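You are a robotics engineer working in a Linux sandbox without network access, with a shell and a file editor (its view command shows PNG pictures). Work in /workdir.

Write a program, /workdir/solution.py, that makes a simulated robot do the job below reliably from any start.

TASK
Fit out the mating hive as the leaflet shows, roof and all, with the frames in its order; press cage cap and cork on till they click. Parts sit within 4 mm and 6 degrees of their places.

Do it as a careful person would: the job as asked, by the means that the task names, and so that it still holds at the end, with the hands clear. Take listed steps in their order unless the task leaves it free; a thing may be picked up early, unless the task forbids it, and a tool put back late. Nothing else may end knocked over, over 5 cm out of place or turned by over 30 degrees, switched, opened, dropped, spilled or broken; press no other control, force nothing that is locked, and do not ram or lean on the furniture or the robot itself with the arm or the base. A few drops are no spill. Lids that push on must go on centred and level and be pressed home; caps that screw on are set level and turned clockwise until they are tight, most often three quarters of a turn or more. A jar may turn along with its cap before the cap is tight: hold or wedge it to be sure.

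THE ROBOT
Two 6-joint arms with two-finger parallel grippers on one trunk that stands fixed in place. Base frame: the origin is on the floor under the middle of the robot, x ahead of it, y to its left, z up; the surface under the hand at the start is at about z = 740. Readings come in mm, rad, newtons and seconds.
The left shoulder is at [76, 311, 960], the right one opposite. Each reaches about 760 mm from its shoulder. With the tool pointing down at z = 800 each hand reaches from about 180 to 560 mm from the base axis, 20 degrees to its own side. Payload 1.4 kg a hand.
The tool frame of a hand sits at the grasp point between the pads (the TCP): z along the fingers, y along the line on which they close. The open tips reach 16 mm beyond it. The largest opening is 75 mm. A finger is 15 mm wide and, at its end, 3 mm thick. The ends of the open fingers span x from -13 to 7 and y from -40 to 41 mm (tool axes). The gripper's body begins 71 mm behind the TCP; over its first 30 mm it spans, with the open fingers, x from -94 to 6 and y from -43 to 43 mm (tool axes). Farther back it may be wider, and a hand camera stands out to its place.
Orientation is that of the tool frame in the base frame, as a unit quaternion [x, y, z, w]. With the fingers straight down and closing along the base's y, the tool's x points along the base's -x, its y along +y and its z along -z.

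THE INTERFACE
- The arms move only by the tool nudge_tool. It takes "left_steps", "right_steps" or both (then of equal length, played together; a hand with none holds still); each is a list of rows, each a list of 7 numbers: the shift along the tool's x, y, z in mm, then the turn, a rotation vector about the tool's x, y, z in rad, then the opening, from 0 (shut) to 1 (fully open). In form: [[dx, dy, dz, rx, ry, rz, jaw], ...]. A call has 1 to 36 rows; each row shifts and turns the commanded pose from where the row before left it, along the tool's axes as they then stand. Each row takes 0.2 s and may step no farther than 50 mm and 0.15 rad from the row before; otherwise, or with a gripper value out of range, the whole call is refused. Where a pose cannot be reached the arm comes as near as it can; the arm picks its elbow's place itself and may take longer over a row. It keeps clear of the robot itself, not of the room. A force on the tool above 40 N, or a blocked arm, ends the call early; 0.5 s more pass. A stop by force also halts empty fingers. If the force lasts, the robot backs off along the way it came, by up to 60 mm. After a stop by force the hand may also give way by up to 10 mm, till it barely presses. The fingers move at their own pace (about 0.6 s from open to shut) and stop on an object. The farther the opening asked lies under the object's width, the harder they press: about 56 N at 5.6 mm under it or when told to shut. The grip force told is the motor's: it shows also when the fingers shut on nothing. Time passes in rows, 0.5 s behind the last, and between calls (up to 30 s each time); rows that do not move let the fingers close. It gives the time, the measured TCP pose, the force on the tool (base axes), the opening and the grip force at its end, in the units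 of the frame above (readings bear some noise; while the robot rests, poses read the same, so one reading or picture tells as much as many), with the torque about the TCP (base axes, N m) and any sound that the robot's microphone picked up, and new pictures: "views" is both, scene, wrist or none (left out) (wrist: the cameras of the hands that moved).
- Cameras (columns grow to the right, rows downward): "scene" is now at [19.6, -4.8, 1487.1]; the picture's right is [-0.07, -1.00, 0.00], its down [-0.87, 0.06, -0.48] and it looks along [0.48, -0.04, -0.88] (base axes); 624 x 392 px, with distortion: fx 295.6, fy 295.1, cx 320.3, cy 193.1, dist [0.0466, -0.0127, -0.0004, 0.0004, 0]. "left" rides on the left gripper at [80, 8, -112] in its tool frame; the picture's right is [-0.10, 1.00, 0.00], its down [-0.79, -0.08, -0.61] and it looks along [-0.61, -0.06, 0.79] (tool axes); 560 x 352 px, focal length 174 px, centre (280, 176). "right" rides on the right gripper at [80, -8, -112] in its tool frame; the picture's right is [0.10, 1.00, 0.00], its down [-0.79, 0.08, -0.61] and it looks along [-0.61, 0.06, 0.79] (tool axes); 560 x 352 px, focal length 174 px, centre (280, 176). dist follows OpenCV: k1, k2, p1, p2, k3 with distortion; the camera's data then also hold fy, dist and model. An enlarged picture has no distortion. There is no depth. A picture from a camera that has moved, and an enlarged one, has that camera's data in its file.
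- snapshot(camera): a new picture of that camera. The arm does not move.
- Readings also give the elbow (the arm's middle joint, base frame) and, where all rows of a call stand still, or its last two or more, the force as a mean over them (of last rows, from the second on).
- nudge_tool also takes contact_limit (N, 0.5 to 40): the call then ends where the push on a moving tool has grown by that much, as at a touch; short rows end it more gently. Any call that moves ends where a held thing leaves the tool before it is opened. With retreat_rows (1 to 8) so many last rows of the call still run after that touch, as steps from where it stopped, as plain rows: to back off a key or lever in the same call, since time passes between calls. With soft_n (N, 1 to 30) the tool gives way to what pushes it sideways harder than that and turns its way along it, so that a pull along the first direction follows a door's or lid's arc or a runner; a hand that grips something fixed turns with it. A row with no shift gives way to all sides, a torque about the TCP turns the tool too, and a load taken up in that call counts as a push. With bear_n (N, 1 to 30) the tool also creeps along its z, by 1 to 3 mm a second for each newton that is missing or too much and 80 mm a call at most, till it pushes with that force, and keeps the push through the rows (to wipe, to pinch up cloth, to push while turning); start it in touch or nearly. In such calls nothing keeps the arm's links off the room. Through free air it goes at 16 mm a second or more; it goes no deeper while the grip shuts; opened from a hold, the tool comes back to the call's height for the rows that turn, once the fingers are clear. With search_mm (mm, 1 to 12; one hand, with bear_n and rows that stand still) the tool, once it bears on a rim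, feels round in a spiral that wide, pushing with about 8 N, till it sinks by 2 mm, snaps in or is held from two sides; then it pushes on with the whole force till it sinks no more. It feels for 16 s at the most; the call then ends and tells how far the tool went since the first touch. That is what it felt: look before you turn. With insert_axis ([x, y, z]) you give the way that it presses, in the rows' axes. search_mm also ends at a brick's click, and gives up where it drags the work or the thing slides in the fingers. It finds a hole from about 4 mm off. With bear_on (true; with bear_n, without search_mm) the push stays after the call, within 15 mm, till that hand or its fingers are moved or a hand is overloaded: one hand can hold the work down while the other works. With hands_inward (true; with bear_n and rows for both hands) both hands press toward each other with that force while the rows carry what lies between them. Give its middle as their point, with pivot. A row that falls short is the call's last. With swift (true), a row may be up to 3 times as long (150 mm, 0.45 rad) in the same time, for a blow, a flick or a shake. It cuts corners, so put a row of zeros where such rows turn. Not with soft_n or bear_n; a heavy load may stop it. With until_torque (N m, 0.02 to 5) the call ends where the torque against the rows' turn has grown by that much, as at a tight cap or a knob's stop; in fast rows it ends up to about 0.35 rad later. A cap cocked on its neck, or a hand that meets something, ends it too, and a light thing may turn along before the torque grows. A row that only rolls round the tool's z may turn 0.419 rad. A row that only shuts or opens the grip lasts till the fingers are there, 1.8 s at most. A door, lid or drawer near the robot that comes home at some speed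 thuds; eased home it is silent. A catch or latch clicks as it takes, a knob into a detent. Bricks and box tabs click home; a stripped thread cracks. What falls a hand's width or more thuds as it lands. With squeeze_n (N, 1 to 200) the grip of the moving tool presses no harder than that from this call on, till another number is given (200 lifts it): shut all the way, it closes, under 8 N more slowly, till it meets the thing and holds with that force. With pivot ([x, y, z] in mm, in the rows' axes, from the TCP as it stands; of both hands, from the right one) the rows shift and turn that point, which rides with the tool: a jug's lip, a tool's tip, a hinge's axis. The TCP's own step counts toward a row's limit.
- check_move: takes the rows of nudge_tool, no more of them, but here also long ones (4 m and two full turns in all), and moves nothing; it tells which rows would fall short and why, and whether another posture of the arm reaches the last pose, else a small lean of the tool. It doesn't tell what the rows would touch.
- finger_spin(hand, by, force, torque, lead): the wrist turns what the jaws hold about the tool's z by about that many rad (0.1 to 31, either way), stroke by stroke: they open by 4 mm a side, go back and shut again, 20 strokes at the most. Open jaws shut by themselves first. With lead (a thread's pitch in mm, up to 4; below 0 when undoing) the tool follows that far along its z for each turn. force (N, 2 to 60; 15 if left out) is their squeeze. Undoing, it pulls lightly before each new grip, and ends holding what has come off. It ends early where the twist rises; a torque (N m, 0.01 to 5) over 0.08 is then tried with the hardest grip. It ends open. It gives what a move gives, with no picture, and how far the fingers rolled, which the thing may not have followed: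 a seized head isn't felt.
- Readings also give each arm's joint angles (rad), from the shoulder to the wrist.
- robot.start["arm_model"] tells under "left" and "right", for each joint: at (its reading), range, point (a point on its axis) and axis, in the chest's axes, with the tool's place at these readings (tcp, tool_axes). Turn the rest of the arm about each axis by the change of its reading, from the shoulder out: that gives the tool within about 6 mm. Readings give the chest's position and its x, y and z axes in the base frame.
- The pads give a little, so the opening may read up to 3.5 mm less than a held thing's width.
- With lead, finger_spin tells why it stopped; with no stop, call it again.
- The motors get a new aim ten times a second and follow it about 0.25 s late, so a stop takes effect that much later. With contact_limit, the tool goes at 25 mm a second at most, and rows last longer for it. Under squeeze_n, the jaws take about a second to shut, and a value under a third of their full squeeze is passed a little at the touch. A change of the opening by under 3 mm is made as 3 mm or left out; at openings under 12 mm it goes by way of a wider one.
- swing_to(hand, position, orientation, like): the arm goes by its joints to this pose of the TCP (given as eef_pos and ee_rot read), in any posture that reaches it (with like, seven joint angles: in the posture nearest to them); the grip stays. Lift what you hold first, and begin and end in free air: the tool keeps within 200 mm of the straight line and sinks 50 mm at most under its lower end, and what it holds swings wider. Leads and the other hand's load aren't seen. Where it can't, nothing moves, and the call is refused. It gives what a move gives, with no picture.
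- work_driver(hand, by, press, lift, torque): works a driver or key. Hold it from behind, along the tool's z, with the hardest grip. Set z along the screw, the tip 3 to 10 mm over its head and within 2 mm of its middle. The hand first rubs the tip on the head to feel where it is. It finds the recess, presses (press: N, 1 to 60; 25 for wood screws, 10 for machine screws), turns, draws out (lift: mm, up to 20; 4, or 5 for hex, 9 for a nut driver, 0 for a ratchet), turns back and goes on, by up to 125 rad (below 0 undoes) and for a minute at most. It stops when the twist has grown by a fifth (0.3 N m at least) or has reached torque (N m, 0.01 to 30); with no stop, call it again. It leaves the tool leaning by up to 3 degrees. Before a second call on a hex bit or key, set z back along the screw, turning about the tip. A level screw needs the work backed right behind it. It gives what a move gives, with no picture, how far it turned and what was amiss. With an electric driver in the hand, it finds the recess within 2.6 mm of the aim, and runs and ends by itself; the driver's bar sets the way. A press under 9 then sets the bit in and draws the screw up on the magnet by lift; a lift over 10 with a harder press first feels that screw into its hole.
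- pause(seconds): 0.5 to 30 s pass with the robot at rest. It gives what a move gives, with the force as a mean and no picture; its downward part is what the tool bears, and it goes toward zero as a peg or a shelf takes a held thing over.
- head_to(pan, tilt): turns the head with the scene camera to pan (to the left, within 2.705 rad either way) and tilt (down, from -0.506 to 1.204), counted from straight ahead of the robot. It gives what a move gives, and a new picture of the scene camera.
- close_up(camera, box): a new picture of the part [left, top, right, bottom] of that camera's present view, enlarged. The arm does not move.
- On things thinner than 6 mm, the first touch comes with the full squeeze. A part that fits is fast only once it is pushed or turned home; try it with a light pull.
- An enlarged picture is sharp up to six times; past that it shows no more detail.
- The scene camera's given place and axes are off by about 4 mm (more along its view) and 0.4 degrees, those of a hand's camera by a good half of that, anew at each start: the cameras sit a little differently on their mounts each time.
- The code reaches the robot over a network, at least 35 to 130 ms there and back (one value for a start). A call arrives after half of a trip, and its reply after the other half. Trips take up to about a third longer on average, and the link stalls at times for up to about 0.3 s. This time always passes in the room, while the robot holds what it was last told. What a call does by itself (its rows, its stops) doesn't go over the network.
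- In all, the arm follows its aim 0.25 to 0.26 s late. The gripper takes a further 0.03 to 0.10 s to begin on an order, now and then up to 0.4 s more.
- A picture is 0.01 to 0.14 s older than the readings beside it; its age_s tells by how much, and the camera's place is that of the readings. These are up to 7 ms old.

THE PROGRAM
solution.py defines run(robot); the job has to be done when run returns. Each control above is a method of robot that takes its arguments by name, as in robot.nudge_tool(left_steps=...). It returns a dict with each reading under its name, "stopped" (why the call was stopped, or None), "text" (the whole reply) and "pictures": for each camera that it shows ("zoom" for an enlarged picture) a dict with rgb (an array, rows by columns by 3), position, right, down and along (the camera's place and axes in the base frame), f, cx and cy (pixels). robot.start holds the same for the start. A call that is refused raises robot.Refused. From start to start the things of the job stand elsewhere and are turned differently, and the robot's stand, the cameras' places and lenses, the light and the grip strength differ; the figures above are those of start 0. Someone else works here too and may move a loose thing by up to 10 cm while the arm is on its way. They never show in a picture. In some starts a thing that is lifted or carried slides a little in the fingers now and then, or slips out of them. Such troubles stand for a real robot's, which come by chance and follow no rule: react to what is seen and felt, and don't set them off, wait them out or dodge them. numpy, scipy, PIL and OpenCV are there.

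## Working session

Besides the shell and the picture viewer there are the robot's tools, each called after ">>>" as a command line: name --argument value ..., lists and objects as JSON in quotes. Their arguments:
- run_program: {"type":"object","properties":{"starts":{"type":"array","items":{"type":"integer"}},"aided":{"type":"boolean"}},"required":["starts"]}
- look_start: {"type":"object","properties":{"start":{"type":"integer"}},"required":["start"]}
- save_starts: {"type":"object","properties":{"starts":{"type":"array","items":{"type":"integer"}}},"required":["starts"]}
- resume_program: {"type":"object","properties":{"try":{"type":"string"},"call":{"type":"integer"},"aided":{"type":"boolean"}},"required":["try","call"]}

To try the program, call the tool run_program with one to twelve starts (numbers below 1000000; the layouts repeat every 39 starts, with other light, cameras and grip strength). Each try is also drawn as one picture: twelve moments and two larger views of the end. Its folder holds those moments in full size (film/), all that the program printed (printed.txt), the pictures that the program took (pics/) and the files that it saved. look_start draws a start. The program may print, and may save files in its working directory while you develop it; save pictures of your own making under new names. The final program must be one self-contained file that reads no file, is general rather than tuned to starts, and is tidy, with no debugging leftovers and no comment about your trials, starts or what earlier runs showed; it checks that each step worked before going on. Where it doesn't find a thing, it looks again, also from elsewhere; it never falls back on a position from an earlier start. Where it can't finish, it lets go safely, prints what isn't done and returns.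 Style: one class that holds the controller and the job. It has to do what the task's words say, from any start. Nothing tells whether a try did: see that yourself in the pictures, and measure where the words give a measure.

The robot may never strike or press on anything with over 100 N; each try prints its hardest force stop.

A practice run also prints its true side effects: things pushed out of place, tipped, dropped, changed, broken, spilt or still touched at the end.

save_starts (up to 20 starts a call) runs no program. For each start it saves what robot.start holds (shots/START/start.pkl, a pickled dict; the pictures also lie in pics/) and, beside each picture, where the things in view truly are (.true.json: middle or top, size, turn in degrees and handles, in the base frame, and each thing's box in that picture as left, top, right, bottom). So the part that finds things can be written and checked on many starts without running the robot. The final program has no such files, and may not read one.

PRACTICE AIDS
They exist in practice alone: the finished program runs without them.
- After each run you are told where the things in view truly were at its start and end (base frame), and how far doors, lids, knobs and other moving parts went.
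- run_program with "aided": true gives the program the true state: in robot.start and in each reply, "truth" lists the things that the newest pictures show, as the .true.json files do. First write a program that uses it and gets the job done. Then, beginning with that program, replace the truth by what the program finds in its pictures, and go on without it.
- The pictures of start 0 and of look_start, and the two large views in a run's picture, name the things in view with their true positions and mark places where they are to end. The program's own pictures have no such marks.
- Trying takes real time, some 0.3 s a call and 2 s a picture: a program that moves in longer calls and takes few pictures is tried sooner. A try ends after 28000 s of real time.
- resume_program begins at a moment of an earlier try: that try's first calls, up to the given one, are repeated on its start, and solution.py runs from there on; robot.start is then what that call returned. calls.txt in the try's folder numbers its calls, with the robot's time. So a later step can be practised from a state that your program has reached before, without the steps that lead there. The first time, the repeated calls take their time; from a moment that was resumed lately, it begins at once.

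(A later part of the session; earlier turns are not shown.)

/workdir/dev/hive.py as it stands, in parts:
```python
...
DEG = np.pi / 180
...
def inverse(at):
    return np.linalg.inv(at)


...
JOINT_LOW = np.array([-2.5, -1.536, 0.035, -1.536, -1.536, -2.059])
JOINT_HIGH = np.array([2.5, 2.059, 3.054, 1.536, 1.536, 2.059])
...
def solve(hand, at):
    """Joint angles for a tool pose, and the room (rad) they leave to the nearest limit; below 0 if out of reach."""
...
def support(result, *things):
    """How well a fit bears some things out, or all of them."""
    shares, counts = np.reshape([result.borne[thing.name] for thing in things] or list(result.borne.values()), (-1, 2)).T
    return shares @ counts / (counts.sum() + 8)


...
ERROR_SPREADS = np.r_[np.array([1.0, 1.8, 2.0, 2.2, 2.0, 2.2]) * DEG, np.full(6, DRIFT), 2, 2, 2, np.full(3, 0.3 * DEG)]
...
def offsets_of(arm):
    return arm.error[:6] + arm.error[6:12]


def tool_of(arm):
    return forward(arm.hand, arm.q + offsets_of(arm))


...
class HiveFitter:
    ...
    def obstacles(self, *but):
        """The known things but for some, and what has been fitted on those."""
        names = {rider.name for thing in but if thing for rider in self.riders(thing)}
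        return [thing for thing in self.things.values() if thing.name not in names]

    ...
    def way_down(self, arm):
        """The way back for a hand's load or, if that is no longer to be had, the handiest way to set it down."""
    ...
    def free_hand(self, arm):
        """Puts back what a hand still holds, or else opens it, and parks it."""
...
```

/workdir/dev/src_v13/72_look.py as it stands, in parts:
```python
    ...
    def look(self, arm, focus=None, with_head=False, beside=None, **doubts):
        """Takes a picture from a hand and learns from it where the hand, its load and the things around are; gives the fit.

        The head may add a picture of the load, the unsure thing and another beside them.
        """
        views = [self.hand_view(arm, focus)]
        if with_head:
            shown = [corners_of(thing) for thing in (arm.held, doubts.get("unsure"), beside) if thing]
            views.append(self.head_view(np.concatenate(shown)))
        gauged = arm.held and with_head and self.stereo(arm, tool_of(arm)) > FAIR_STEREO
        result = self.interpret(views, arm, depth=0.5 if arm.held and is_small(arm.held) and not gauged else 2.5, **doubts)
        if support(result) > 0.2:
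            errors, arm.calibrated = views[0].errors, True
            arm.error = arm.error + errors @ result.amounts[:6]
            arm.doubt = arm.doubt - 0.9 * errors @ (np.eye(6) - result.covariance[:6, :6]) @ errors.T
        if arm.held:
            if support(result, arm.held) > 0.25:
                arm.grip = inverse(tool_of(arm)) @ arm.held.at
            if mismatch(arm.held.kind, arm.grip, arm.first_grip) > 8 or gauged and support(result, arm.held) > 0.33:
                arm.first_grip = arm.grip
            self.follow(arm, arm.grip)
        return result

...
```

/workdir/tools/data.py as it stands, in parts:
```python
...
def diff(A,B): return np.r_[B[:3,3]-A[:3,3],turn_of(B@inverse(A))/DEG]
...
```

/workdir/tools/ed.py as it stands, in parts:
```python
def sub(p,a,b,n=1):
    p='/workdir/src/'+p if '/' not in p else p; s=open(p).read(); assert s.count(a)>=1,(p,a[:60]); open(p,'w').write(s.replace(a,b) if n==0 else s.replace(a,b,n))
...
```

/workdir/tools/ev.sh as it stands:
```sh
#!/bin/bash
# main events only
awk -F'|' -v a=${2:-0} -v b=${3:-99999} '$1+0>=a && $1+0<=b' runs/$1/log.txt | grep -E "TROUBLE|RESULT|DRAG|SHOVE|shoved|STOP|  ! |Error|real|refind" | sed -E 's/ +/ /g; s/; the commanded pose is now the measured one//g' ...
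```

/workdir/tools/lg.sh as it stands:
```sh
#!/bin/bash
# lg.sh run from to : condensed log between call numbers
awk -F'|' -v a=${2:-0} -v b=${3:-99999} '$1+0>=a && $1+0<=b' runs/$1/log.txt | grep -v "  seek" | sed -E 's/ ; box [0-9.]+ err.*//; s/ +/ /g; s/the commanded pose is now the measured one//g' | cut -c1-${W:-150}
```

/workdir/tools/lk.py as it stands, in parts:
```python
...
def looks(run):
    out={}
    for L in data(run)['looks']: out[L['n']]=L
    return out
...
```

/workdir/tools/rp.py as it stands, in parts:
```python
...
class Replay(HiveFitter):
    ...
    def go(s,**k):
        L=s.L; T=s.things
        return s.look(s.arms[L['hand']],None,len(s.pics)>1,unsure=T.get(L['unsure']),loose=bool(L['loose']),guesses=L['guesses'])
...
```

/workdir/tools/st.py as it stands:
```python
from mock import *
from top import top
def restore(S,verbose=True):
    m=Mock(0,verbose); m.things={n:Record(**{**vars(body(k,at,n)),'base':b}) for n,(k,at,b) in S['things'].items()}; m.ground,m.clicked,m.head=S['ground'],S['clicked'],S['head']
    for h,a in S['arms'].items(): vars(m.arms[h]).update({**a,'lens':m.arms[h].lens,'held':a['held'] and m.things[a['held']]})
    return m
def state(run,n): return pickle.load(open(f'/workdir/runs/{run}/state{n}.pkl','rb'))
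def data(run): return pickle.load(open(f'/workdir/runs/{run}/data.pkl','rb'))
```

```bash
cd /workdir; tools/lg.sh 037_start233 1212 1330 | cut -c1-170; tools/lg.sh 037_start228 1015 1135| cut -c1-170
```

```text
1212|2849 look r [-1.1 2 0.9] 0.61 cage 0.65 rel[-1.2 -0.1 0] TRUE[-27.3 -36.4 85] y-1
1212|2849 RESULT cage True [0.3 0.8 0] [0 0 -1.2]
1212|2849 PINCH cork right cost 2.8 open [62 51] tool [0 3 31] z [0 -2 -10] at [403 -626 752]
1214|2857 look r [0 0 0] 0.10 cork 0.05 err[-5.8 -1.9 0]
1216|2857 refind cork 0.12 [0 0 0 0 0 0] err[-5.8 -1.9 0]
1216|2857 opening 61.2
1216|2857 TROUBLE the cork is gone
1221|2868 SURVEY
1228|2868 refind box 0.50 [0 0 0 0 0 0] err[-5.2 0.1 0.5]
1230|2876 look r [-8.2 -8.7 -6.5] 0.56 
1233|2882 head 0.60 crown 0.66 rel[-1.1 -0.1 -0.5] TRUE[0 0.5 135.5] y0
1233|2882 RESULT crown board True [-1.1 0.4 0] [0 0 0.3]
1233|2882 PINCH cork right cost 8.8 open [62 51] tool [0 3 31] z [0 -2 -10] at [403 -626 752]
1235|2886 look r [0 0 0] 0.08 cork 0.02 err[-5.9 -1.7 0]
1237|2886 refind cork 0.14 [0 0 0 0 0 0] err[-5.9 -1.7 0]
1237|2886 opening 61.2
1237|2886 TROUBLE the cork is gone
1242|2895 SURVEY
1249|2895 refind box 0.53 [0 0 0 0 0 0] err[-5.3 0.1 0.5]
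1251|2904 look r [-4.5 -5.4 1.1] 0.70 
1254|2910 look r [-0.6 -0.9 -2] 0.69 
1258|2921 look l [1.7 2.8 -0.3] 0.60 
1261|2927 look l [0.3 -2.2 0] 0.70 
1264|2933 head 0.61 crown 0.66 rel[-1 -0.1 -0.5] TRUE[0 0.5 135.5] y0
1264|2933 RESULT crown board True [-1.1 0.4 0] [0 0 0.3]
1264|2933 PINCH cork right cost 13.1 open [62 45] tool [0 0 28] z [0 0 -10] at [403 -626 752]
1266|2941 look r [0 0 0] 0.02 cork 0.02 err[-5.8 -1.9 0]
1268|2941 refind cork 0.07 [0 0 0 0 0 0] err[-5.8 -1.9 0]
1268|2941 opening 61.2
1268|2941 TROUBLE the cork is gone
1273|2953 SURVEY
1280|2953 refind box 0.54 [0 0 0 0 0 0] err[-5.3 0.1 0.5]
1282|2961 look r [0 -6.3 3.2] 0.59 
1285|2966 head 0.60 crown 0.67 rel[-1 -0.1 -0.5] TRUE[0 0.5 135.5] y0
1285|2966 RESULT crown board True [-1 0.4 0] [0 0 0.3]
1285|2966 PINCH cork right cost 14.6 open [62 51] tool [0 5 30] z [1 -4 -9] at [403 -626 752]
1287|2970 look r [-11.3 -6.4 -0.7] 0.37 cork 0.47 err[-3.1 2.5 0]
1289|2972 look r [-1.8 -0.7 -3.6] 0.53 cork 0.53 err[-2.3 5.4 0]
1292|2975 settle 4.5>0.8/3
1294|2978 settle 2.0>1.0/1
1297|2981 settle 2.7>0.9/1
1298|2983 opening 34.6
1299|2985 show
1302|2991 look r [-1.1 3.2 -0.1] grip[-4 3 -2 2 1 -1] 0.63 st0.65 cork 0.41 rel[-1 1.1 0.3] tilt 35/38 TRUE[35.1 -39.4 234.5] y51 ; crown 0.66 rel[-0.
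1305|2995 look r [-1.5 0.5 4.6] grip[0 0 0 0 0 0] 0.52 st0.35 cork 0.22 rel[-2.7 10.6 0.7] tilt 3/1 TRUE[77.3 27.5 184.5] y-22 ; crown 0.53 rel[-0.7 -
1308|3000 settle 2.9>0.9/1
1310|3000 look r [-5.9 4.8 -0.7] grip[2 -1 0 -3 -3 0] 0.54 st0.35 cork 0.43 rel[-1.1 0.2 0.2] tilt 4/5 TRUE[74.7 29.3 146.5] y-21 ; crown 0.55 rel[-1.
1315|3006 settle 11.4>1.5/5
1317|3006 look r [-1.1 0.4 1.5] grip[1 1 0 1 -1 0] 0.55 st0.30 cork 0.40 rel[-1.2 -0.7 1.2] tilt 1/1 TRUE[75.3 38.5 146.5] y-24 ; crown 0.57 rel[-1 0.
1318|3008 settle 2.2>0.9/1
1320|3008 look r [-0.7 0.6 -0.4] grip[0 0 0 0 0 0] 0.55 st0.31 cork 0.41 rel[-1.1 -1.2 1.6] tilt 1/1 TRUE[74.1 40.1 146.5] y-23 ; crown 0.57 rel[-0.9 
1325|3014 ! nudge_tool None ['heard: snap']
1325|3014 feed 1.8 [-0.7 0.5 1.8 -1.3 2.2 -0.7] [-7 -3 4]
1325|3014 press [0 0 0 0 0 0] [-7 -3 4] heard: snap
1328|3018 click_home True
1330|3018 look r [-2.9 1.5 1.8] 0.56 cork 0.59 rel[-0.7 1.7 -0.5] TRUE[73.3 39.5 133.5] y-24
1330|3018 RESULT cork True [0 0 0] [0 0 0]
1330|3018 PINCH cap right cost 13.4 open [45 45] tool [-7 -4 19] z [5 3 -8] at [643 -213 746]
1015|1658 look l [-1.4 0.9 2.7] 0.56 cage 0.63 rel[-0.5 -0.7 0] TRUE[-26.9 -38 85] y1
1015|1658 RESULT cage True [0.3 -0.6 0] [0 0 0.8]
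1015|1658 PINCH cork right cost 10.8 open [62 45] tool [-4 4 30] z [-1 -4 -9] at [424 -535 752]
1018|1668 look r [5.7 5.7 3.5] 0.73 cork 0.54 err[0.4 2.6 0]
1020|1671 settle 3.3>0.8/1
1021|1671 look r [1.1 2 0.1] 0.65 cork 0.53 err[-0.8 3.3 0]
1023|1673 settle 4.1>1.6/2
1027|1679 settle 2.1>0.7/1
1028|1680 opening 0.0
1028|1680 TROUBLE the cork isn't between the fingers
1033|1689 SURVEY
1040|1689 refind box 0.48 [0 0 0 0 0 0] err[0.6 3.5 0.5]
1040|1689 refind cork 0.04 [0 0 0 0 0 0] err[127.2 98.3 -6] tilt 90/0
1042|1702 look r [4.1 1.3 6.3] 0.72 
1045|1722 look r [0.4 0.3 -0.8] 0.57 
1048|1751 look r [1.9 1.8 2.5] 0.75 
1052|1781 look l [-0.1 2.9 -2.3] 0.54 
1055|1799 look l [0.2 4.6 -2.5] 0.47 
1059|1816 look r [-0.4 -1.9 0] 0.58 
1062|1835 head 0.74 crown 0.67 rel[0.3 -0.8 -0.5] TRUE[0.2 0.6 135.5] y0
1062|1835 RESULT crown board True [0.5 -0.2 0] [0 0 0.1]
1062|1835 STOP cork [354 -571 750]
1062|1835 PINCH cork right cost 3.9 open [62 62] tool [0 -1 18] z [0 1 -10] at [296 -630 758]
1064|1845 look r [8 7.8 0.8] 0.66 
1066|1847 look r [3 2.1 1.8] 0.62 cork 0.65 err[-2 -0.6 -0.5] tilt 90/90
1068|1849 look r [-0.7 0.2 -1.1] 0.58 cork 0.58 err[-0.9 0.3 1.3] tilt 90/89
1072|1853 settle 2.9>3.2/4
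1075|1857 settle 2.5>1.5/2
1078|1861 settle 2.5>0.4/1
1079|1862 opening 34.1
1082|1867 look r [0 0 0] grip[1 -1 1 -2 0 0] 0.52 cork 0.52 err[-0.6 -3.6 2.8] tilt 55/52
1083|1868 settle 6.7>1.9/1
1089|1875 feed 2.5 [0.6 -1 2.5 -0.3 -0.2 0] [-2 2 5]
1093|1879 look r [1.1 -2.5 5.3] 0.26 cork 0.26 err[-3.3 -15.5 4.6] tilt 0/54
1095|1879 refind cork 0.18 [0 0 0 0 0 0] err[-3.3 -15.5 4.6] tilt 0/54
1095|1879 TROUBLE the cork is gone
1100|1892 SURVEY
1107|1892 refind box 0.51 [0 0 0 0 0 0] err[0.6 3.4 0.5]
1109|1900 look r [-0.1 1.7 -2.2] 0.71 
1112|1906 head 0.74 crown 0.67 rel[0.4 -0.8 -0.5] TRUE[0.2 0.6 135.5] y0
1112|1906 RESULT crown board True [0.7 -0.2 0] [0 0 0]
1112|1906 PINCH cork right cost 16.7 open [62 45] tool [0 5 30] z [0 -4 -9] at [363 -565 752]
1114|1912 look r [0.5 5 -2.7] 0.62 cork 0.54 err[0.1 1.2 0]
1116|1913 look r [2.2 2.4 -0.1] 0.50 cork 0.49 err[-0.2 0.7 0]
1119|1916 settle 2.3>1.4/3
1123|1922 settle 2.4>1.1/1
1124|1924 opening 34.3
1125|1925 show
1128|1932 look r [7.5 -8.9 -5.7] grip[-1 3 0 2 0 0] 0.67 st0.66 cork 0.34 rel[1.4 -0.5 0.1] tilt 26/27 TRUE[49.5 -25.1 194.5] y-14 ; crown 0.62 rel[0 
1131|1937 look r [8.3 -8 0.2] grip[0 3 1 5 0 0] 0.65 st0.32 cork 0.40 rel[-0.1 -0.2 -0.9] tilt 0/6 TRUE[83.4 40.7 184.5] y-59 ; crown 0.60 rel[-0.3 -0
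1131|1937 TROUBLE the right arm doesn't reach
1134|1946 look r [4.5 6.6 -1.9] grip[-1 -3 -1 -8 0 0] 0.49 cork 0.29 err[0.5 -1.9 -1.7] tilt 7/9
```

```bash
cd /workdir; tools/lg.sh 037_start196 1669 1720 | cut -c1-190; tools/ev.sh 037_start200 | grep -B3 -A3 TROUBLE; cat src/68_control.py | sed -n 1,149p
```

```text
1669|2735 look r [-2 -4.1 -6] 0.54 roof 0.48 err[-9.2 3.4 0]
1669|2735 refind roof 0.38 [0 0 0 0 0 0] err[-9.2 3.4 0]
1669|2735 shoved [24 45 0] [-7]
1669|2735 SHOVE roof right rake [-37 39 0] [0]
1669|2735 PINCH float right cost 13.9 open [37 37] tool [-1 0 79] z [6 0 -8] at [388 186 782]
1672|2750 look r [-7.1 3.6 -3.2] 0.52 float 0.61 err[-8.1 2 0]
1674|2752 look r [-3.9 1.9 -0.8] 0.74 float 0.77 err[-8.9 2.6 0]
1678|2756 settle 4.7>3.5/4
1680|2759 settle 2.5>1.3/1
1684|2764 settle 4.5>0.9/2
1685|2765 opening 10.6
1690|2776 look r [-0.6 -6.7 2.3] grip[-2 1 0 0 1 0] 0.65 st0.03 float 0.33 err[0 4.2 -7] tilt 67/66 ; roof 0.70 err[-6.8 2.6 0]
1692|2780 settle 11.2>1.6/1
1706|2793 look r [1.3 -0.2 0.7] grip[-4 1 0 0 2 -2] 0.68 st0.04 float 0.42 err[0 3 -5.6] tilt 67/68 ; roof 0.72 err[-6.5 2.8 0]
1706|2793 TROUBLE the right arm doesn't reach
1716|2802 real 3357 cpu 715
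733|1168 RESULT honey frame True [-1 1.3 0] [0 0 0]
785|1231 RESULT feeder True [0 0.2 0] [0 0 -0.1]
785|1231 SHOVE roof right [-18 -82 0] [9]
802|1277 TROUBLE the right arm doesn't reach
815|1288 RESULT feeder True [-0.3 0.3 0] [0 0 -0.1]
815|1288 SHOVE roof right [-13 -51 0] [21]
835|1316 shoved [-1 -40 0] [10]
# ---------------------------------------------------------------- steering a soft arm
# An arm's error has 18 parts: each joint's fixed offset and passing drift, then its camera's shift and turn.

SLACK = np.array([0.25, 1.1, 0.9, 1.1, 0.8, 0.85]) * DEG  # how far friction holds each joint behind its aim
JUMP = np.array([0.1, 0.17, 0.2, 0.27, 0.13, 0.12]) * DEG  # how unevenly each joint slips
MOST_LEAD = 5 * DEG  # how far an aim may run ahead of a joint that is held back
STIFFNESS = np.array([80e3, 80e3, 80e3, 10e3, 10e3, 10e3])  # N mm a rad
DRIFT = 0.4 * DEG
ERROR_SPREADS = np.r_[np.array([1.0, 1.8, 2.0, 2.2, 2.0, 2.2]) * DEG, np.full(6, DRIFT), 2, 2, 2, np.full(3, 0.3 * DEG)]
JOINT_CHOICES = np.array(list(product((0, 1), repeat=6)), float)


def joints_of(reply, hand):
    q, side = reply[hand + "_joint angles"], SIDE[hand]
    return np.array([-side * q[0], q[1], q[3], q[4], side * (q[5] - np.pi / 2), -side * q[6]])


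def new_arm(hand, start):
    q = joints_of(start, hand)
    usual = solve(hand, pose((400, 150 * SIDE[hand], 820), (0, np.pi, 0)))[0]
    tip = np.c_[point_rates(hand, usual, forward(hand, usual)[:3, 3])[:3], np.zeros((3, 12))]
    return Record(hand=hand, q=q, aim=q, slack=SLACK, jump=JUMP, sag=np.zeros(6), jaw=FULL_OPENING, opening=FULL_OPENING,
                  mount=inverse(forward(hand, q)) @ camera_pose(start["pictures"][hand]), error=np.zeros(18),
                  doubt=np.linalg.inv(np.diag(ERROR_SPREADS ** -2.0) + tip.T @ tip / 7 ** 2), table=TABLE_TONE,
                  lens=view_of(start["pictures"][hand], pose()), parked=False, calibrated=False,
                  held=None, width=0.0, grip=None, first_grip=None, origin=None, way_out=[])


def offsets_of(arm):
    return arm.error[:6] + arm.error[6:12]


def tool_of(arm):
    return forward(arm.hand, arm.q + offsets_of(arm))


def eye_of(arm):
    return tool_of(arm) @ arm.mount @ pose(arm.error[12:15], arm.error[15:])


def note_posture(arm, q):
    """Takes new joint readings; the drift of a joint that has moved is no longer known."""
    kept = np.r_[np.ones(6), np.exp(-np.abs(q - arm.q) / 0.15), np.ones(6)]
    arm.q, arm.error = q, arm.error * kept
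    arm.doubt = arm.doubt * np.outer(kept, kept) + np.diag((1 - kept ** 2) * DRIFT ** 2 + (0.015 * ERROR_SPREADS) ** 2)


def eye_play(arm):
    """The twists by which a hand's camera may be off, and the arm's error that goes with each."""
    joints = joint_twists(arm.hand, arm.q + offsets_of(arm))
    rates = np.c_[joints, joints, freedoms(eye_of(arm), np.ones(6))]
    twists = np.linalg.cholesky(rates @ arm.doubt @ rates.T)
    return twists, np.linalg.solve(twists, rates @ arm.doubt).T


def point_rates(hand, q, point):
    """How each joint shifts a point that rides on the tool, and how it turns the tool."""
    twists = joint_twists(hand, q)
    return np.r_[twists[:3] + np.cross(twists[3:].T, point).T, twists[3:]]


def within_limits(aims, margin=0.012):
    return np.clip(aims, np.maximum(JOINT_LOW + margin, [-9, -9, ELBOW_CRANK + 0.1, -9, -9, -9]), JOINT_HIGH - margin)


def postures_for(arm, tools):
    """Postures that bring the TCP to the places of some poses, turned as near to them as the joints allow."""
    reached = tools
    for _ in range(5):
        reached = np.concatenate([reached[..., :3], tools[..., 3:]], -1)
        postures = within_limits(solve(arm.hand, reached)[0] - offsets_of(arm), 0.035) + offsets_of(arm)
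        reached = forward(arm.hand, postures)
    misses = inverse(tools) @ reached
    if np.linalg.norm(misses[:, :3, 3], axis=1).max() > 8 or np.linalg.norm(turn_of(misses), axis=1).max() > 14 * DEG:
        raise RuntimeError(f"the {arm.hand} arm doesn't reach")
    return postures


def rows_through(poses, jaw):
    """Rows for nudge_tool that lead through poses."""
    rows = []
    for start, end in zip(poses, poses[1:]):
        count = int(max(np.linalg.norm(end[:3, 3] - start[:3, 3]) / 48, np.linalg.norm(turn_of(inverse(start) @ end)) / 0.145))
        marks = between(start, end, np.linspace(0, 1, count + 2))
        steps = inverse(marks[:-1]) @ marks[1:]
        rows += np.c_[steps[:, :3, 3], turn_of(steps), np.full(count + 1, jaw / FULL_OPENING)].tolist()
    return rows


def paced(hand, path, speed):
    """A posture for each row along a path, at a speed in mm a row, easing in and out."""
    lengths = np.r_[0, np.cumsum(span(hand, path[:-1], path[1:]) + 1e-6)]
    tools = forward(hand, path)
    travel = max(np.linalg.norm(np.diff(tools[:, :3, 3], axis=0), axis=1).sum(), 0.6 * lengths[-1])
    count = int(travel / speed) + 2
    strides = np.minimum(np.arange(count) + 0.8, np.arange(count)[::-1] + 0.5).clip(max=2.5)
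    marks = np.cumsum(strides) / strides.sum() * lengths[-1]
    return np.array([np.interp(marks, lengths, angles) for angles in path.T]).T


def aims_for(arm, path):
    """Aims that run ahead of a path by as much as friction holds the joints back; and how each joint ends."""
    reached, senses = arm.q, [np.zeros(6)]
    for q in path:
        moved = np.abs(q - reached) > 0.0014
        senses.append(np.where(moved, np.sign(q - reached), senses[-1]))
        reached = np.where(moved, q, reached)
    senses = np.array(senses[1:] + senses[-1:])
    leads = np.where(senses == 0, 0.6 * (arm.aim - arm.q - arm.sag), senses * arm.slack)
    leads[0] *= 0.75
    return np.r_[[arm.q], path] + arm.sag + leads, senses[-1]


def give(hand, q, wrench):
    """How far the aim must lie beyond a posture for the tool to exert a wrench."""
    return wrench @ joint_twists(hand, q) / STIFFNESS


def no_loads(tools):
    return np.zeros((len(tools), 6))


def clicked(heard):
    return "snap" in heard or "click" in heard


def correction(arm, goal, point, weights):
    """The weighted miss of a point on the tool, and the turns and the aim that mend it with the joints that suit best."""
    at = tool_of(arm)
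    miss = weights @ np.r_[carry(goal, point) - carry(at, point), turn_of(goal @ inverse(at))]
    rates = weights @ point_rates(arm.hand, arm.q + offsets_of(arm), carry(at, point))
    chosen = rates * JOINT_CHOICES[:, None]
    turns = np.linalg.solve(np.swapaxes(chosen, 1, 2) @ chosen + 60 * np.eye(6), (miss @ chosen)[..., None])[..., 0]
    senses, lead = np.sign(turns), (arm.aim - arm.q - arm.sag).clip(-MOST_LEAD, MOST_LEAD)
    leads = np.where(senses == 0, 0.6 * lead, np.where(lead * senses > 0.6 * arm.slack, lead, 0.7 * senses * arm.slack))
    aims = arm.q + turns + arm.sag + leads
    possible = turns + (within_limits(aims) - aims) * JOINT_CHOICES
    left = ((miss - possible @ rates.T) ** 2).sum(1) + 0.5 * JOINT_CHOICES @ ((rates * arm.jump) ** 2).sum(0)
    best = 1 + left[1:].argmin()
    return Record(miss=np.linalg.norm(miss), turns=turns[best], aim=aims[best])


def miss_weights(axis, along, radius):
    """Weights for a miss: less along an axis than across it, and a turn counts by how far it moves a radius."""
    weights = np.diag([1.0, 1, 1, radius, radius, radius])
    weights[:3, :3] -= (1 - along) * np.outer(axis, axis)
    return weights
```

```bash
cd /workdir/tools; export OMP_NUM_THREADS=1; cat lk.py rp.py; python3 lk.py 1.0 037_start233:1214,1235,1266,1287
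```

```text
"lk.py k run:n,n ... : recorded looks with the fitted outlines (k = enlargement; negative = no outlines)"
from st import *
@cache
def pic_files(run):
    F=sorted((f for f in glob.glob(f'/workdir/runs/{run}/pics/*.png') if not os.path.basename(f).startswith('000')),key=lambda f:int(os.path.basename(f).split('_')[0]))
    N=[l[0] for l in data(run)['log'] if l[1] in('snapshot','close_up','head_to')]
    assert len(F)==len(N),(len(F),len(N)); return dict(zip(N,F))
def pic_of(run,n): return load_pic(pic_files(run)[n])
def looks(run):
    out={}
    for L in data(run)['looks']: out[L['n']]=L
    return out
def views_of(run,L):
    V=L['views']
    for k,v in enumerate(V):
        p=pic_of(run,L['n']-len(V)+1+k); v.image=view_of(p,v.at).image; v.raw=p['rgb']
    return V
def things_of(S): return {n:Record(**{**vars(body(k,at,n)),'base':b}) for n,(k,at,b) in S['things'].items()}
if __name__=='__main__':
    ims=[]; k=float(sys.argv[1])
    for a in sys.argv[2:]:
        run,ns=a.split(':'); LL=looks(run)
        for n in ns.split(','):
            L=LL[int(n)]
            for v in views_of(run,L): v.image=v.raw.astype(np.float32); ims.append(draw(v,list(things_of(L['post']).values()) if k>0 else [],k=abs(k)))
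    mont(ims,'/tmp/m.png',2)
"replay of recorded looks with the present code"
from lk import *
KIND={'hive box':'box','mouse guard':'guard','frame feeder':'feeder','feeder float':'float','queen cage':'cage','cage cap':'cap','feed cork':'cork','hive roof':'roof','frame rack':'rack'}
class Replay(HiveFitter):
    def __init__(s,run,L):
        super().__init__(Fake); S=L['pre']; s.things=things_of(S); s.ground,s.clicked,s.head=S['ground'],set(S['clicked']),S['head']
        for h,a in S['arms'].items(): vars(s.arms[h]).update({'jump':JUMP,**a,'lens':s.arms[h].lens,'held':a['held'] and s.things[a['held']]})
        s.pics=[pic_of(run,L['n']-len(L['views'])+1+k) for k in range(len(L['views']))]; s.L=L
    def order(s,control,camera,**k): p=s.pics[camera=='scene']; return {'pictures':{'zoom':p,camera:p}}
    def go(s,**k):
        L=s.L; T=s.things
        return s.look(s.arms[L['hand']],None,len(s.pics)>1,unsure=T.get(L['unsure']),loose=bool(L['loose']),guesses=L['guesses'])
def true_of(L,th):
    c=[t for t in L['truth'] or [] if KIND.get(t['name'],t['name'])==th.kind]
    return min(c,key=lambda t:np.linalg.norm(t['centre']-middle_of(th))) if c else None
def rel_err(m,L,a,b):
    ta,tb=true_of(L,a),true_of(L,b)
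    if ta and tb: return (middle_of(a)-ta['centre'])-(middle_of(b)-tb['centre']),np.arccos(a.at[2,2].clip(-1,1))/DEG-ta['tilt']
if __name__=='__main__':
    hive.SWELLING=float(os.environ.get('SW',hive.SWELLING)); kinds=sys.argv[1].split(','); E={}
    for run in sys.argv[2:]:
        for n,L in looks(run).items():
            held=L['hand'] and L['pre']['arms'][L['hand']]['held']
            if not held or not L['unsure'] or not any(k in held for k in kinds): continue
            m=Replay(run,L); r=m.go(); a,b=m.things[held],m.things[L['unsure']]; e=rel_err(m,L,a,b)
            if e is None: continue
            E.setdefault((run,a.kind),[]).append(np.r_[e[0],e[1],support(r,a),support(r,b)])
            if os.environ.get('V'): print(run,n,held,'st%.2f'%m.stereo(m.arms[L['hand']],tool_of(m.arms[L['hand']])) if len(m.pics)>1 else '-',e[0].round(1),'%.0f'%e[1],'%.2f %.2f'%(support(r,a),support(r,b)))
    for k,v in E.items():
        v=np.array(v); print(k,len(v),'mean',v[:,:4].mean(0).round(1),'rms xy %.1f z %.1f tilt %.1f'%(np.sqrt((v[:,:2]**2).sum(1).mean()),np.sqrt((v[:,2]**2).mean()),np.sqrt((v[:,3]**2).mean())),'sup',v[:,4:].mean(0).round(2))
```

View /tmp/m.png

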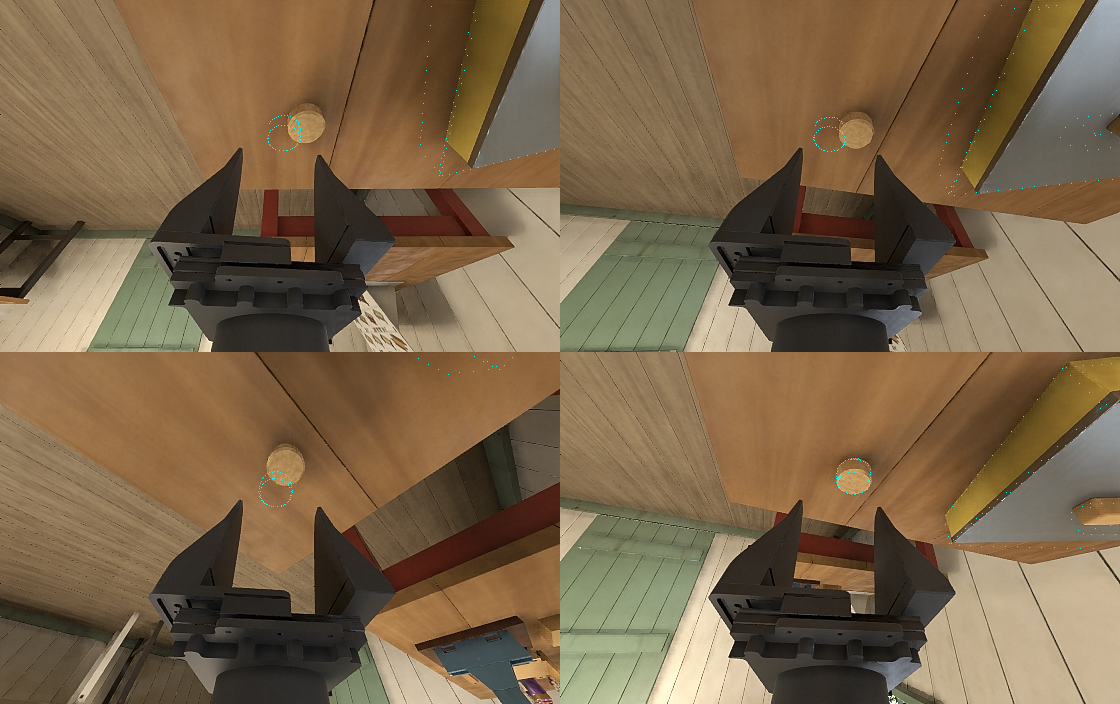

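```bash
cd /workdir; cat > /tmp/e7.py <<'EOF'
import sys; sys.path[:0]=['/workdir/tools','/workdir']
from ed import *
sub('72_look.py','''        if support(result) > 0.2:
            errors,''','''        scenery = [thing for thing in self.obstacles(arm.held) if result.borne.get(thing.name, (0, 0))[1] > 25]
        if scenery and support(result, *scenery) < 0.22 and arm.calibrated:
            arm.doubt, arm.calibrated = arm.doubt + np.diag((0.45 * ERROR_SPREADS) ** 2), False
            return self.look(arm, focus, with_head, beside, **doubts)
        if support(result) > 0.2:
            errors,''')
EOF
python3 /tmp/e7.py; python3 build.py; cd tools; export OMP_NUM_THREADS=1; cat > /tmp/t.py <<'EOF'
from rp import *
run='037_start233'; LL=looks(run)
for n in (1214,1235,1266,1287):
    L=LL[n]; m=Replay(run,L); a=m.arms[L['hand']]; t0=tool_of(a); r=m.go(); print(n,diff(t0,tool_of(a)),r.borne,a.calibrated)
EOF
cp /tmp/t.py t.py; python3 t.py
cat > t2.py <<'EOF'
from rp import *
run='037_start196'; LL=looks(run); L=LL[1706]; L['pre']=L['post']; m=Replay(run,L); a=m.arms['right']
print(a.q/DEG,offsets_of(a)/DEG,JOINT_LOW/DEG,JOINT_HIGH/DEG); print(tool_of(a)); print(a.grip)
W=a.origin.leave; print(W[:,:3,3]); q,r=solve('right',W@inverse(a.grip)); print(q/DEG,r)
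print(m.way_down(a)[:,:3,3])
try: m.free_hand(a)
except Exception: import traceback; traceback.print_exc()
EOF
python3 t2.py 2>&1 | tail -40
```

```text
1214 [-14.74 -12.51  -6.96  -0.52   0.94  -0.44] {'roof': (np.float64(0.5090726120317703), 74), 'cork': (np.float64(0.6419026538636502), 73)} True
1235 [-12.07 -12.38  -4.14  -0.46   0.21  -1.25] {'roof': (np.float64(0.5202610707085797), 62), 'cork': (np.float64(0.6639878466763367), 72)} True
1266 [-11.59  -2.1   -9.7    0.7    1.8   -0.88] {'roof': (np.float64(0.0), 0), 'cork': (np.float64(0.6842183426588888), 89)} True
1287 [-11.27  -5.75  -0.84  -0.34   1.38  -0.7 ] {'roof': (np.float64(0.29217950297390183), 83), 'cork': (np.float64(0.539923333963081), 71)} True
Traceback (most recent call last):
  File "/workdir/tools/t2.py", line 6, in <module>
    try: m.free_hand(a)
         ~~~~~~~~~~~^^^
  File "/workdir/dev/hive.py", line 2992, in free_hand
    self.relax(arm)
    ~~~~~~~~~~^^^^^
  File "/workdir/dev/hive.py", line 1997, in relax
    self.swing(arm, within_limits(arm.q + arm.sag))
    ~~~~~~~~~~^^^^^^^^^^^^^^^^^^^^^^^^^^^^^^^^^^^^^
  File "/workdir/dev/hive.py", line 1991, in swing
    self.order("swing_to", hand=arm.hand, position=at[:3, 3].tolist(),
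    ~~~~~~~~~~^^^^^^^^^^^^^^^^^^^^^^^^^^^^^^^^^^^^^^^^^^^^^^^^^^^^^^^^
TypeError: Replay.order() missing 1 required positional argument: 'camera'
[  8.88  47.9   92.19 -28.88 -25.22 -95.  ] [ 1.49 -2.01  4.66 -4.26 -2.61 -0.6 ] [-143.24  -88.01    2.01  -88.01  -88.01 -117.97] [143.24 117.97 174.98  88.01  88.01 117.97]
[[  -0.24   -0.36    0.9   667.25]
 [  -0.94   -0.15   -0.31 -307.12]
 [   0.25   -0.92   -0.3   921.81]
 [   0.      0.      0.      1.  ]]
[[  0.81  -0.     0.59 -50.98]
 [ -0.    -1.    -0.     0.98]
 [  0.59  -0.    -0.81  68.29]
 [  0.     0.     0.     1.  ]]
[[387.63 186.47 740.  ]
 [387.63 186.47 750.  ]
 [387.63 186.47 760.  ]
 [387.63 186.47 770.  ]]
[[  68.65   71.69   40.57   55.9   -34.59 -110.12]
 [  68.65   71.04   39.59   57.54  -34.59 -110.12]
 [  68.65   70.5    38.37   59.29  -34.59 -110.12]
 [  68.65   70.11   36.87   61.18  -34.59 -110.12]] [0.13 0.12 0.11 0.1 ]
[[387.63 186.47 740.  ]
 [387.63 186.47 750.  ]
 [387.63 186.47 760.  ]
 [387.63 186.47 770.  ]]
```

```bash
cd /workdir; tools/ev.sh 037_start222 | tail -22; grep -n "crown" runs/037_start222/log.txt | grep TRUE | sed -E 's/.*\|/ /' | cut -c1-190 | awk 'NR>0' | sed -n 1,40p
```

```text
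847|1263 RESULT float True [-2 1.3 0] [0 0 0.1]
849|1269 RESULT foundation frame True [-0.1 0.7 0] [0 0 -0.2]
850|1269 RESULT brood frame True [-0.2 0.6 0] [0 0 -0.6]
851|1269 RESULT second brood frame True [-1.4 1 0] [0 0 -0.5]
852|1269 RESULT honey frame True [-0.1 0.2 0] [0 0 -0.4]
853|1269 RESULT feeder True [0.9 0.9 0] [0 0 0]
887|1311 RESULT crown board True [0.1 -0.4 0] [0 0 0.3]
889|1317 RESULT crown board True [-0.1 -0.2 0] [0 0 0.4]
943|1384 RESULT cage True [0 0.2 0] [0 0 0.1]
948|1395 refind cork 0.38 [23 -62 0 0 0 0] err[0 3.7 0]
948|1395 TROUBLE the cork isn't where it was
960|1405 refind box 0.47 [0 0 0 0 0 0] err[-0.2 2.2 0.5]
961|1405 RESULT crown board True [-0.9 -0.2 0] [0 0 0.4]
998|1454 ! nudge_tool None ['heard: snap']
1003|1458 RESULT cork True [0 0 0] [0 0 0]
1050|1514 ! nudge_tool None ['heard: snap']
1055|1518 RESULT cap True [0 0 0] [0 0 0]
1057|1525 RESULT crown board True [-0.2 0.2 0] [0 0 0.5]
1125|1598 RESULT roof True [0.9 -0.6 0] [0 0 0.1]
1127|1604 RESULT landing board True [0.4 -0.4 0] [0 0 0.1]
1128|1604 RESULT guard True [0.7 -0.5 0] [0 0 0.2]
1128|1604 real 1946 cpu 269
 1298   look r [1.6 -1.9 -1] grip[2 0 2 0 0 0] 0.50 st0.50 crown 0.57 rel[0.3 -1.1 2.3] tilt 1/1 TRUE[1.5 0.3 149.5] y0 ; box 0.53 err[-0.5 2.9 0.5]
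 1303   look r [0.8 0.1 -1.3] grip[0 0 -1 0 0 0] 0.53 st0.52 crown 0.56 rel[-0.4 0.1 -0.6] tilt 1/0 TRUE[0.7 -0.3 140.5] y1 ; box 0.52 err[-0.3 2.8 0.5]
 1306   look r [0.2 1.1 1.6] grip[0 0 0 0 0 0] 0.52 st0.52 crown 0.54 rel[-0.6 -0.1 -0.4] TRUE[0.7 -0.3 135.5] y1 ; box 0.52 err[-0.2 2.9 0.5]
 1311   look r [-0.3 1.4 1]  0.54  crown 0.58 rel[-0.6 0 -0.5] TRUE[0.7 -0.3 135.5] y1
 1317   head 0.58 crown 0.64 rel[-0.8 0.1 -0.5] TRUE[0.7 -0.3 135.5] y1
 1347   look l [-3.2 -0.9 0.6] grip[-2 0 0 0 0 0] 0.61 st0.51 cage 0.58 rel[-1.1 0.2 1.5] tilt 29/28 TRUE[-51 -55.1 204] y134 ; crown 0.64 rel[-0.7 0.2 -0.5] TRUE[0.7 -0.3 135.5] y1
 1351   look l [0.2 -0.1 -0.9] grip[0 1 0 1 0 0] 0.60 st0.22 cage 0.56 rel[-0.9 1 0.3] tilt 1/1 TRUE[-28.3 -38.7 180] y-180 ; crown 0.65 rel[-0.8 0.3 -0.5] TRUE[0.7 -0.3 135.5] y1
 1356   look l [-0.7 0.7 -1.5] grip[0 0 0 0 0 0] 0.56 st0.23 cage 0.56 rel[-0.9 0.6 0.3] tilt 1/1 TRUE[-27.1 -40.3 143] y-180 ; crown 0.55 rel[-0.6 0.3 -0.5] TRUE[0.7 -0.3 135.5] y1
 1362   look l [-0.4 -0.5 1] grip[0 0 0 0 0 0] 0.56 st0.23 cage 0.55 rel[-0.7 0.9 0.5] tilt 1/1 TRUE[-25.9 -36.9 153] y-179 ; crown 0.56 rel[-0.6 0.3 -0.5] TRUE[0.7 -0.3 135.5] y1
 1364   look l [-0.2 -0.1 -0.5] grip[0 -1 0 -1 0 0] 0.56 st0.24 cage 0.55 rel[-0.8 1.4 2.2] tilt 1/1 TRUE[-26.6 -41.1 146] y-180 ; crown 0.56 rel[-0.5 0.6 -0.5] TRUE[0.7 -0.3 135.5] y1
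 1405   head 0.58 crown 0.66 rel[-0.8 0.7 -0.5] TRUE[-0.1 -0.9 135.5] y1
 1430   look r [-0.2 1 0.8] grip[0 2 0 -1 -1 0] 0.62 st0.62 cork 0.49 rel[0 1.2 -0.6] tilt 34/33 TRUE[109.6 31.8 207.5] y-61 ; crown 0.65 rel[-0.4 0.4 -0.5] TRUE[-0.1 -0.9 135.5] y1
 1434   look r [-0.1 2 0] grip[0 0 0 -1 -1 0] 0.59 st0.05 cork 0.50 rel[0 -0.3 -0.2] tilt 2/1 TRUE[71 37.2 179.5] y-100 ; crown 0.61 rel[-0.5 0.5 -0.5] TRUE[-0.1 -0.9 135.5] y1
 1438   look r [0.4 -1.7 0.2] grip[0 0 0 0 1 0] 0.55 st0.08 cork 0.48 rel[-0.1 0.5 0.3] tilt 2/0 TRUE[74.9 38.8 146.5] y-100 ; crown 0.58 rel[-0.4 0.6 -0.5] TRUE[-0.1 -0.9 135.5] y1
 1443   look r [0 -0.2 0.6] grip[0 0 0 0 0 0] 0.56 st0.07 cork 0.51 rel[-0.3 0.6 0.3] tilt 2/1 TRUE[73.5 39 147.5] y-99 ; crown 0.57 rel[-0.4 0.6 -0.5] TRUE[-0.1 -0.9 135.5] y1
 1525   head 0.57 crown 0.64 rel[-0.9 0.5 -0.5] TRUE[0.7 -0.3 135.5] y1
 1563   look r [-1.2 0 -1.5] grip[0 0 0 0 1 0] 0.57 st0.70 roof 0.65 rel[-0.2 1 1.4] tilt 1/1 TRUE[4 -6.6 166.5] y2 ; crown 0.64 rel[0.2 1.1 -0.5] TRUE[-0.8 -5.1 135.5] y3
 1568   look r [0.3 0 -1.2] grip[0 0 0 0 0 0] 0.58 st0.70 roof 0.66 rel[-0.7 1.1 0.8] tilt 1/1 TRUE[1.4 -4.7 167.5] y2 ; crown 0.71 rel[0.2 1.1 -0.5] TRUE[-0.8 -5.1 135.5] y3
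 1574   look r [-0.3 0.9 0.4] grip[0 0 0 0 0 0] 0.58 st0.70 roof 0.65 rel[-0.5 1.7 0.8] tilt 1/1 TRUE[1.8 -6.9 170.5] y3 ; crown 0.70 rel[0 1.1 -0.5] TRUE[-0.8 -5.1 135.5] y3
```

```bash
cd /workdir; cat src/20_arm.py | sed -n 1,91p; cat tools/chk.py
```

```text
# ---------------------------------------------------------------- the arms

SIDE = {"left": 1, "right": -1}
OTHER = {"left": "right", "right": "left"}
UPPER_ARM, FOREARM, WRIST_LINK, ELBOW_CRANK = 264.0, 252.25, 74.0, 0.24
WRIST_TO_TCP = np.array([44, 0, 166.3])
JOINT_LOW = np.array([-2.5, -1.536, 0.035, -1.536, -1.536, -2.059])
JOINT_HIGH = np.array([2.5, 2.059, 3.054, 1.536, 1.536, 2.059])
FULL_OPENING = 75.0


def shoulder(hand):
    return np.array([60, 300 * SIDE[hand], 960.0])


def arm_points(hand, q):
    """Shoulder, elbow and the two wrist joints for joint angles (yaw, shoulder, elbow, pitch, lean, roll)."""
    upper = np.pi / 2 - q[..., 1]
    slopes = np.stack([0 * upper, upper, upper + ELBOW_CRANK - q[..., 2], upper - q[..., 2] - q[..., 3]], -1)
    lengths = np.array([20, UPPER_ARM, FOREARM, WRIST_LINK])
    out, up = np.cumsum(lengths * np.cos(slopes), -1), np.cumsum(lengths * np.sin(slopes), -1)
    return shoulder(hand) + np.stack([out * np.cos(q[..., :1]), out * np.sin(q[..., :1]), up], -1)


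def forward(hand, q):
    """Tool pose for joint angles."""
    at = (spin(Z, q[..., 0]) @ spin(Y, q[..., 1] + q[..., 2] + q[..., 3] - np.pi) @ spin(X, q[..., 4])
          @ spin(Y, np.pi) @ spin(Z, q[..., 5]))
    at[..., :3, 3] = arm_points(hand, q)[..., 3, :] + at[..., :3, :3] @ WRIST_TO_TCP
    return at


def solve(hand, at):
    """Joint angles for a tool pose, and the room (rad) they leave to the nearest limit; below 0 if out of reach."""
    axes = at[..., :3, :3]
    wrist = at[..., :3, 3] - axes @ WRIST_TO_TCP - shoulder(hand)
    yaw = np.arctan2(wrist[..., 1], wrist[..., 0])
    cos, sin = np.cos(yaw)[..., None], np.sin(yaw)[..., None]
    ahead, aside = cos * axes[..., 0, :] + sin * axes[..., 1, :], cos * axes[..., 1, :] - sin * axes[..., 0, :]
    slope = np.arctan2(axes[..., 2, 2], ahead[..., 2])
    out = np.hypot(wrist[..., 0], wrist[..., 1]) - 20 - WRIST_LINK * np.cos(slope)
    up = wrist[..., 2] - WRIST_LINK * np.sin(slope)
    stretch = (out ** 2 + up ** 2 - UPPER_ARM ** 2 - FOREARM ** 2) / (2 * UPPER_ARM * FOREARM)
    bend = np.arccos(stretch.clip(-1, 1))
    upper = np.arctan2(up, out) + np.arctan2(FOREARM * np.sin(bend), UPPER_ARM + FOREARM * np.cos(bend))
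    q = np.stack([yaw, np.pi / 2 - upper, bend + ELBOW_CRANK, wrap(upper - bend - ELBOW_CRANK - slope),
                  np.arcsin(aside[..., 2].clip(-1, 1)), np.arctan2(aside[..., 0], aside[..., 1])], -1)
    return q, np.minimum(np.minimum(q - JOINT_LOW, JOINT_HIGH - q).min(-1), 1.2 * (1 - stretch))


def joint_twists(hand, q):
    """The twist (base axes, as columns) that each joint gives the tool."""
    at, (base, elbow, pitch, wrist) = forward(hand, q), arm_points(hand, q)
    aside = np.array([-np.sin(q[0]), np.cos(q[0]), 0])
    axes = np.array([Z, aside, aside, aside, np.cross(aside, unit(pitch - wrist)), at[:3, 2]])
    return np.c_[np.cross([shoulder(hand), base, elbow, pitch, wrist, wrist], axes), axes].T


FINGER = [(x, z, radius) for z, radius, xs in (
    (14.5, 1.5, (4.5, 0, -4.5)), (7, 2, (4, -4, -13)), (-1, 2.7, (3.5, -5, -14, -22)), (-10, 4.2, (2, -9, -20, -30)),
    (-21, 6.8, (0, -13, -26, -39)), (-33, 9.5, (-3, -20, -37, -54)), (-48, 12, (-5, -24, -44, -64, -84))) for x in xs]
HAND = np.array([(x, side * radius, z, radius) for x, z, radius in FINGER for side in (1, -1)]
                + [(x, y, -69, 14) for x in (-6, -31, -57, -82) for y in (-30, 0, 30)]
                + [(-44, 0, z, 32) for z in (-100, -135, -166)] + [(x, 0, -117, 9) for x in (0, 20, 40, 60)]
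                + [(-82, 0, -92, 16), (81, 8, -116, 18)], float)
PARTING = np.outer(np.r_[[0.5, -0.5] * len(FINGER), np.zeros(len(HAND) - 2 * len(FINGER))], [0, 1, 0, 0])


def hand_balls(hand, opening):
    """Balls (x, y, z, radius; tool axes) that fill the fingers, the gripper's body and its camera."""
    return (HAND + np.multiply.outer(opening, PARTING)) * [1, SIDE[hand], 1, 1]


def arm_balls(hand, q):
    """Balls (base frame) that fill the links from the shoulder to the wrist, and the motor that stands out there."""
    points = arm_points(hand, q)
    aside = np.stack([-np.sin(q[..., 0]), np.cos(q[..., 0]), 0 * q[..., 0]], -1)
    motor = points[..., 3, :] + 68 * np.cross(aside, unit(points[..., 2, :] - points[..., 3, :]))
    points = np.concatenate([points, motor[..., None, :]], -2)
    along = [(0, 0.3, 42), (0, 0.55, 42), (0, 0.8, 42), (0, 1, 48), (1, 0.2, 45), (1, 0.4, 42), (1, 0.6, 40),
             (1, 0.8, 38), (1, 1, 42), (2, 0.6, 38), (3, 0.5, 36), (3, 1, 38)]
    link, share, radius = (np.array(column) for column in zip(*along))
    middle = points[..., link, :] + share[:, None] * (points[..., link + 1, :] - points[..., link, :])
    return np.concatenate([middle, np.broadcast_to(radius[:, None], middle.shape[:-1] + (1,))], -1)


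def carry_balls(at, balls):
    middle = carry(at, balls[..., :3])
    return np.concatenate([middle, np.broadcast_to(balls[..., 3:], middle.shape[:-1] + (1,))], -1)


"chk.py run... : last true places of the parts against their seats (aided runs)"
from st import *
KIND={'hive box':'box','mouse guard':'guard','frame feeder':'feeder','feeder float':'float','queen cage':'cage','cage cap':'cap','feed cork':'cork','hive roof':'roof'}
for run in sys.argv[1:]:
    run=os.path.basename(run.rstrip('/')); T=list(pickle.load(open(f'/workdir/runs/{run}/alltruth.pkl','rb')).values())
    b=[t for t in T if t['name']=='hive box'][0]; B=pose(b['centre'],b['yaw']*DEG*Z)@pose(-SHAPES['box'].middle); at={'box':B}; out=[]
    for p in STEPS:
        at[p.name]=seat=at[p.base]@p.seat; want=carry(seat,SHAPES[p.kind].middle)
        t=min((t for t in T if KIND.get(t['name'],t['name'])==p.kind),key=lambda t:np.linalg.norm(t['centre']-want))
        d=(t['centre']-want)@B[:3,:3]; yaw=(t['yaw']-b['yaw']+90)%180-90 if p.kind not in('cap','cork') else 0
        out.append('%s%s%.1f%s'%('**'*int(np.linalg.norm(d)>3.4 or abs(yaw)>4 or t['tilt']>4),p.name[:3],np.linalg.norm(d),(str(d.round(1))+' y%d t%d'%(yaw,t['tilt']))*int(np.linalg.norm(d)>2.6 or abs(yaw)>3 or t['tilt']>3)))
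    print(run,' '.join(out))
```

```bash
cd /workdir; W=230 tools/lg.sh 037_start222 1055 1128 | cut -c1-230
```

```text
1055|1518 look l [-0.4 0.6 -0.5] 0.60 cap 0.78 rel[-0.7 1.2 -0.5] TRUE[-26.3 -39.7 150.5] y-95
1055|1518 RESULT cap True [0 0 0] [0 0 0]
1057|1525 head 0.57 crown 0.64 rel[-0.9 0.5 -0.5] TRUE[0.7 -0.3 135.5] y1
1057|1525 RESULT crown board True [-0.2 0.2 0] [0 0 0.5]
1057|1525 PINCH roof right cost 8.7 open [43 43] tool [-7 0 64] z [3 7 -7] at [628 -142 773]
1059|1531 look r [-1.3 -0.1 -0.6] 0.57 roof 0.60 err[-0.7 3.9 0]
1061|1532 look r [1.3 -0.9 0.6] 0.63 roof 0.54 err[0.2 5.8 0]
1064|1536 settle 6.8>0.7/3
1070|1544 settle 5.6>0.7/3
1071|1545 opening 17.8
1075|1554 look r [-1.7 -2.7 -4] grip[-2 1 0 1 3 0] 0.54 st0.70 roof 0.68 rel[-0.2 1.4 1.6] tilt 1/1 TRUE[14 -6.7 167.5] y0
1082|1563 settle 4.5>4.4/5
1084|1563 look r [-1.2 0 -1.5] grip[0 0 0 0 1 0] 0.57 st0.70 roof 0.65 rel[-0.2 1 1.4] tilt 1/1 TRUE[4 -6.6 166.5] y2 ; crown 0.64 rel[0.2 1.1 -0.5] TRUE[-0.8 -5.1 135.5] y3
1089|1568 settle 5.9>2.5/5
1091|1568 look r [0.3 0 -1.2] grip[0 0 0 0 0 0] 0.58 st0.70 roof 0.66 rel[-0.7 1.1 0.8] tilt 1/1 TRUE[1.4 -4.7 167.5] y2 ; crown 0.71 rel[0.2 1.1 -0.5] TRUE[-0.8 -5.1 135.5] y3
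1096|1574 settle 2.7>3.9/5
1098|1574 look r [-0.3 0.9 0.4] grip[0 0 0 0 0 0] 0.58 st0.70 roof 0.65 rel[-0.5 1.7 0.8] tilt 1/1 TRUE[1.8 -6.9 170.5] y3 ; crown 0.70 rel[0 1.1 -0.5] TRUE[-0.8 -5.1 135.5] y3
1099|1575 settle 3.4>0.9/1
1105|1582 feed -3.4 [-3.7 -2 -3.5 -0.6 0.8 0] [1 1 1]
1108|1584 settle 10.0>1.3/3
1110|1584 look r [-2 0 -0.9] grip[-2 0 0 0 1 0] 0.52 st0.69 roof 0.63 rel[-0.8 0.3 2] TRUE[1 -2.5 138.5] y0
1112|1587 settle 2.4>1.5/2
1114|1587 look r [-0.3 0.3 0.1] grip[0 0 0 0 0 0] 0.53 st0.69 roof 0.64 rel[-1 0.8 1] TRUE[1 -2.5 139.5] y1
1119|1593 feed 4.1 [-1.8 0.4 3.9 0 -0.1 0] [-4 -2 1]
1120|1594 press [-0.4 -0.2 -2.8 -0.2 0.3 0] [-3 1 4] 
1125|1598 look r [0.8 -0.6 -2.2] 0.52 roof 0.64 rel[-1 1.3 -0.5] TRUE[1.8 -1.9 127.5] y0
1125|1598 RESULT roof True [0.9 -0.6 0] [0 0 0.1]
1127|1604 head 0.50 landi 0.26 rel[-0.4 -1.2 -0.1] tilt 2/1 TRUE[1.7 -79.9 6.5] y0
1127|1604 RESULT landing board True [0.4 -0.4 0] [0 0 0.1]
1128|1604 head 0.51 guard 0.42 rel[-0.6 -0.1 -0.5] tilt 2/0 TRUE[2.2 -81.4 26.5] y0
1128|1604 RESULT guard True [0.7 -0.5 0] [0 0 0.2]
1128|1604 real 1946 cpu 269
```

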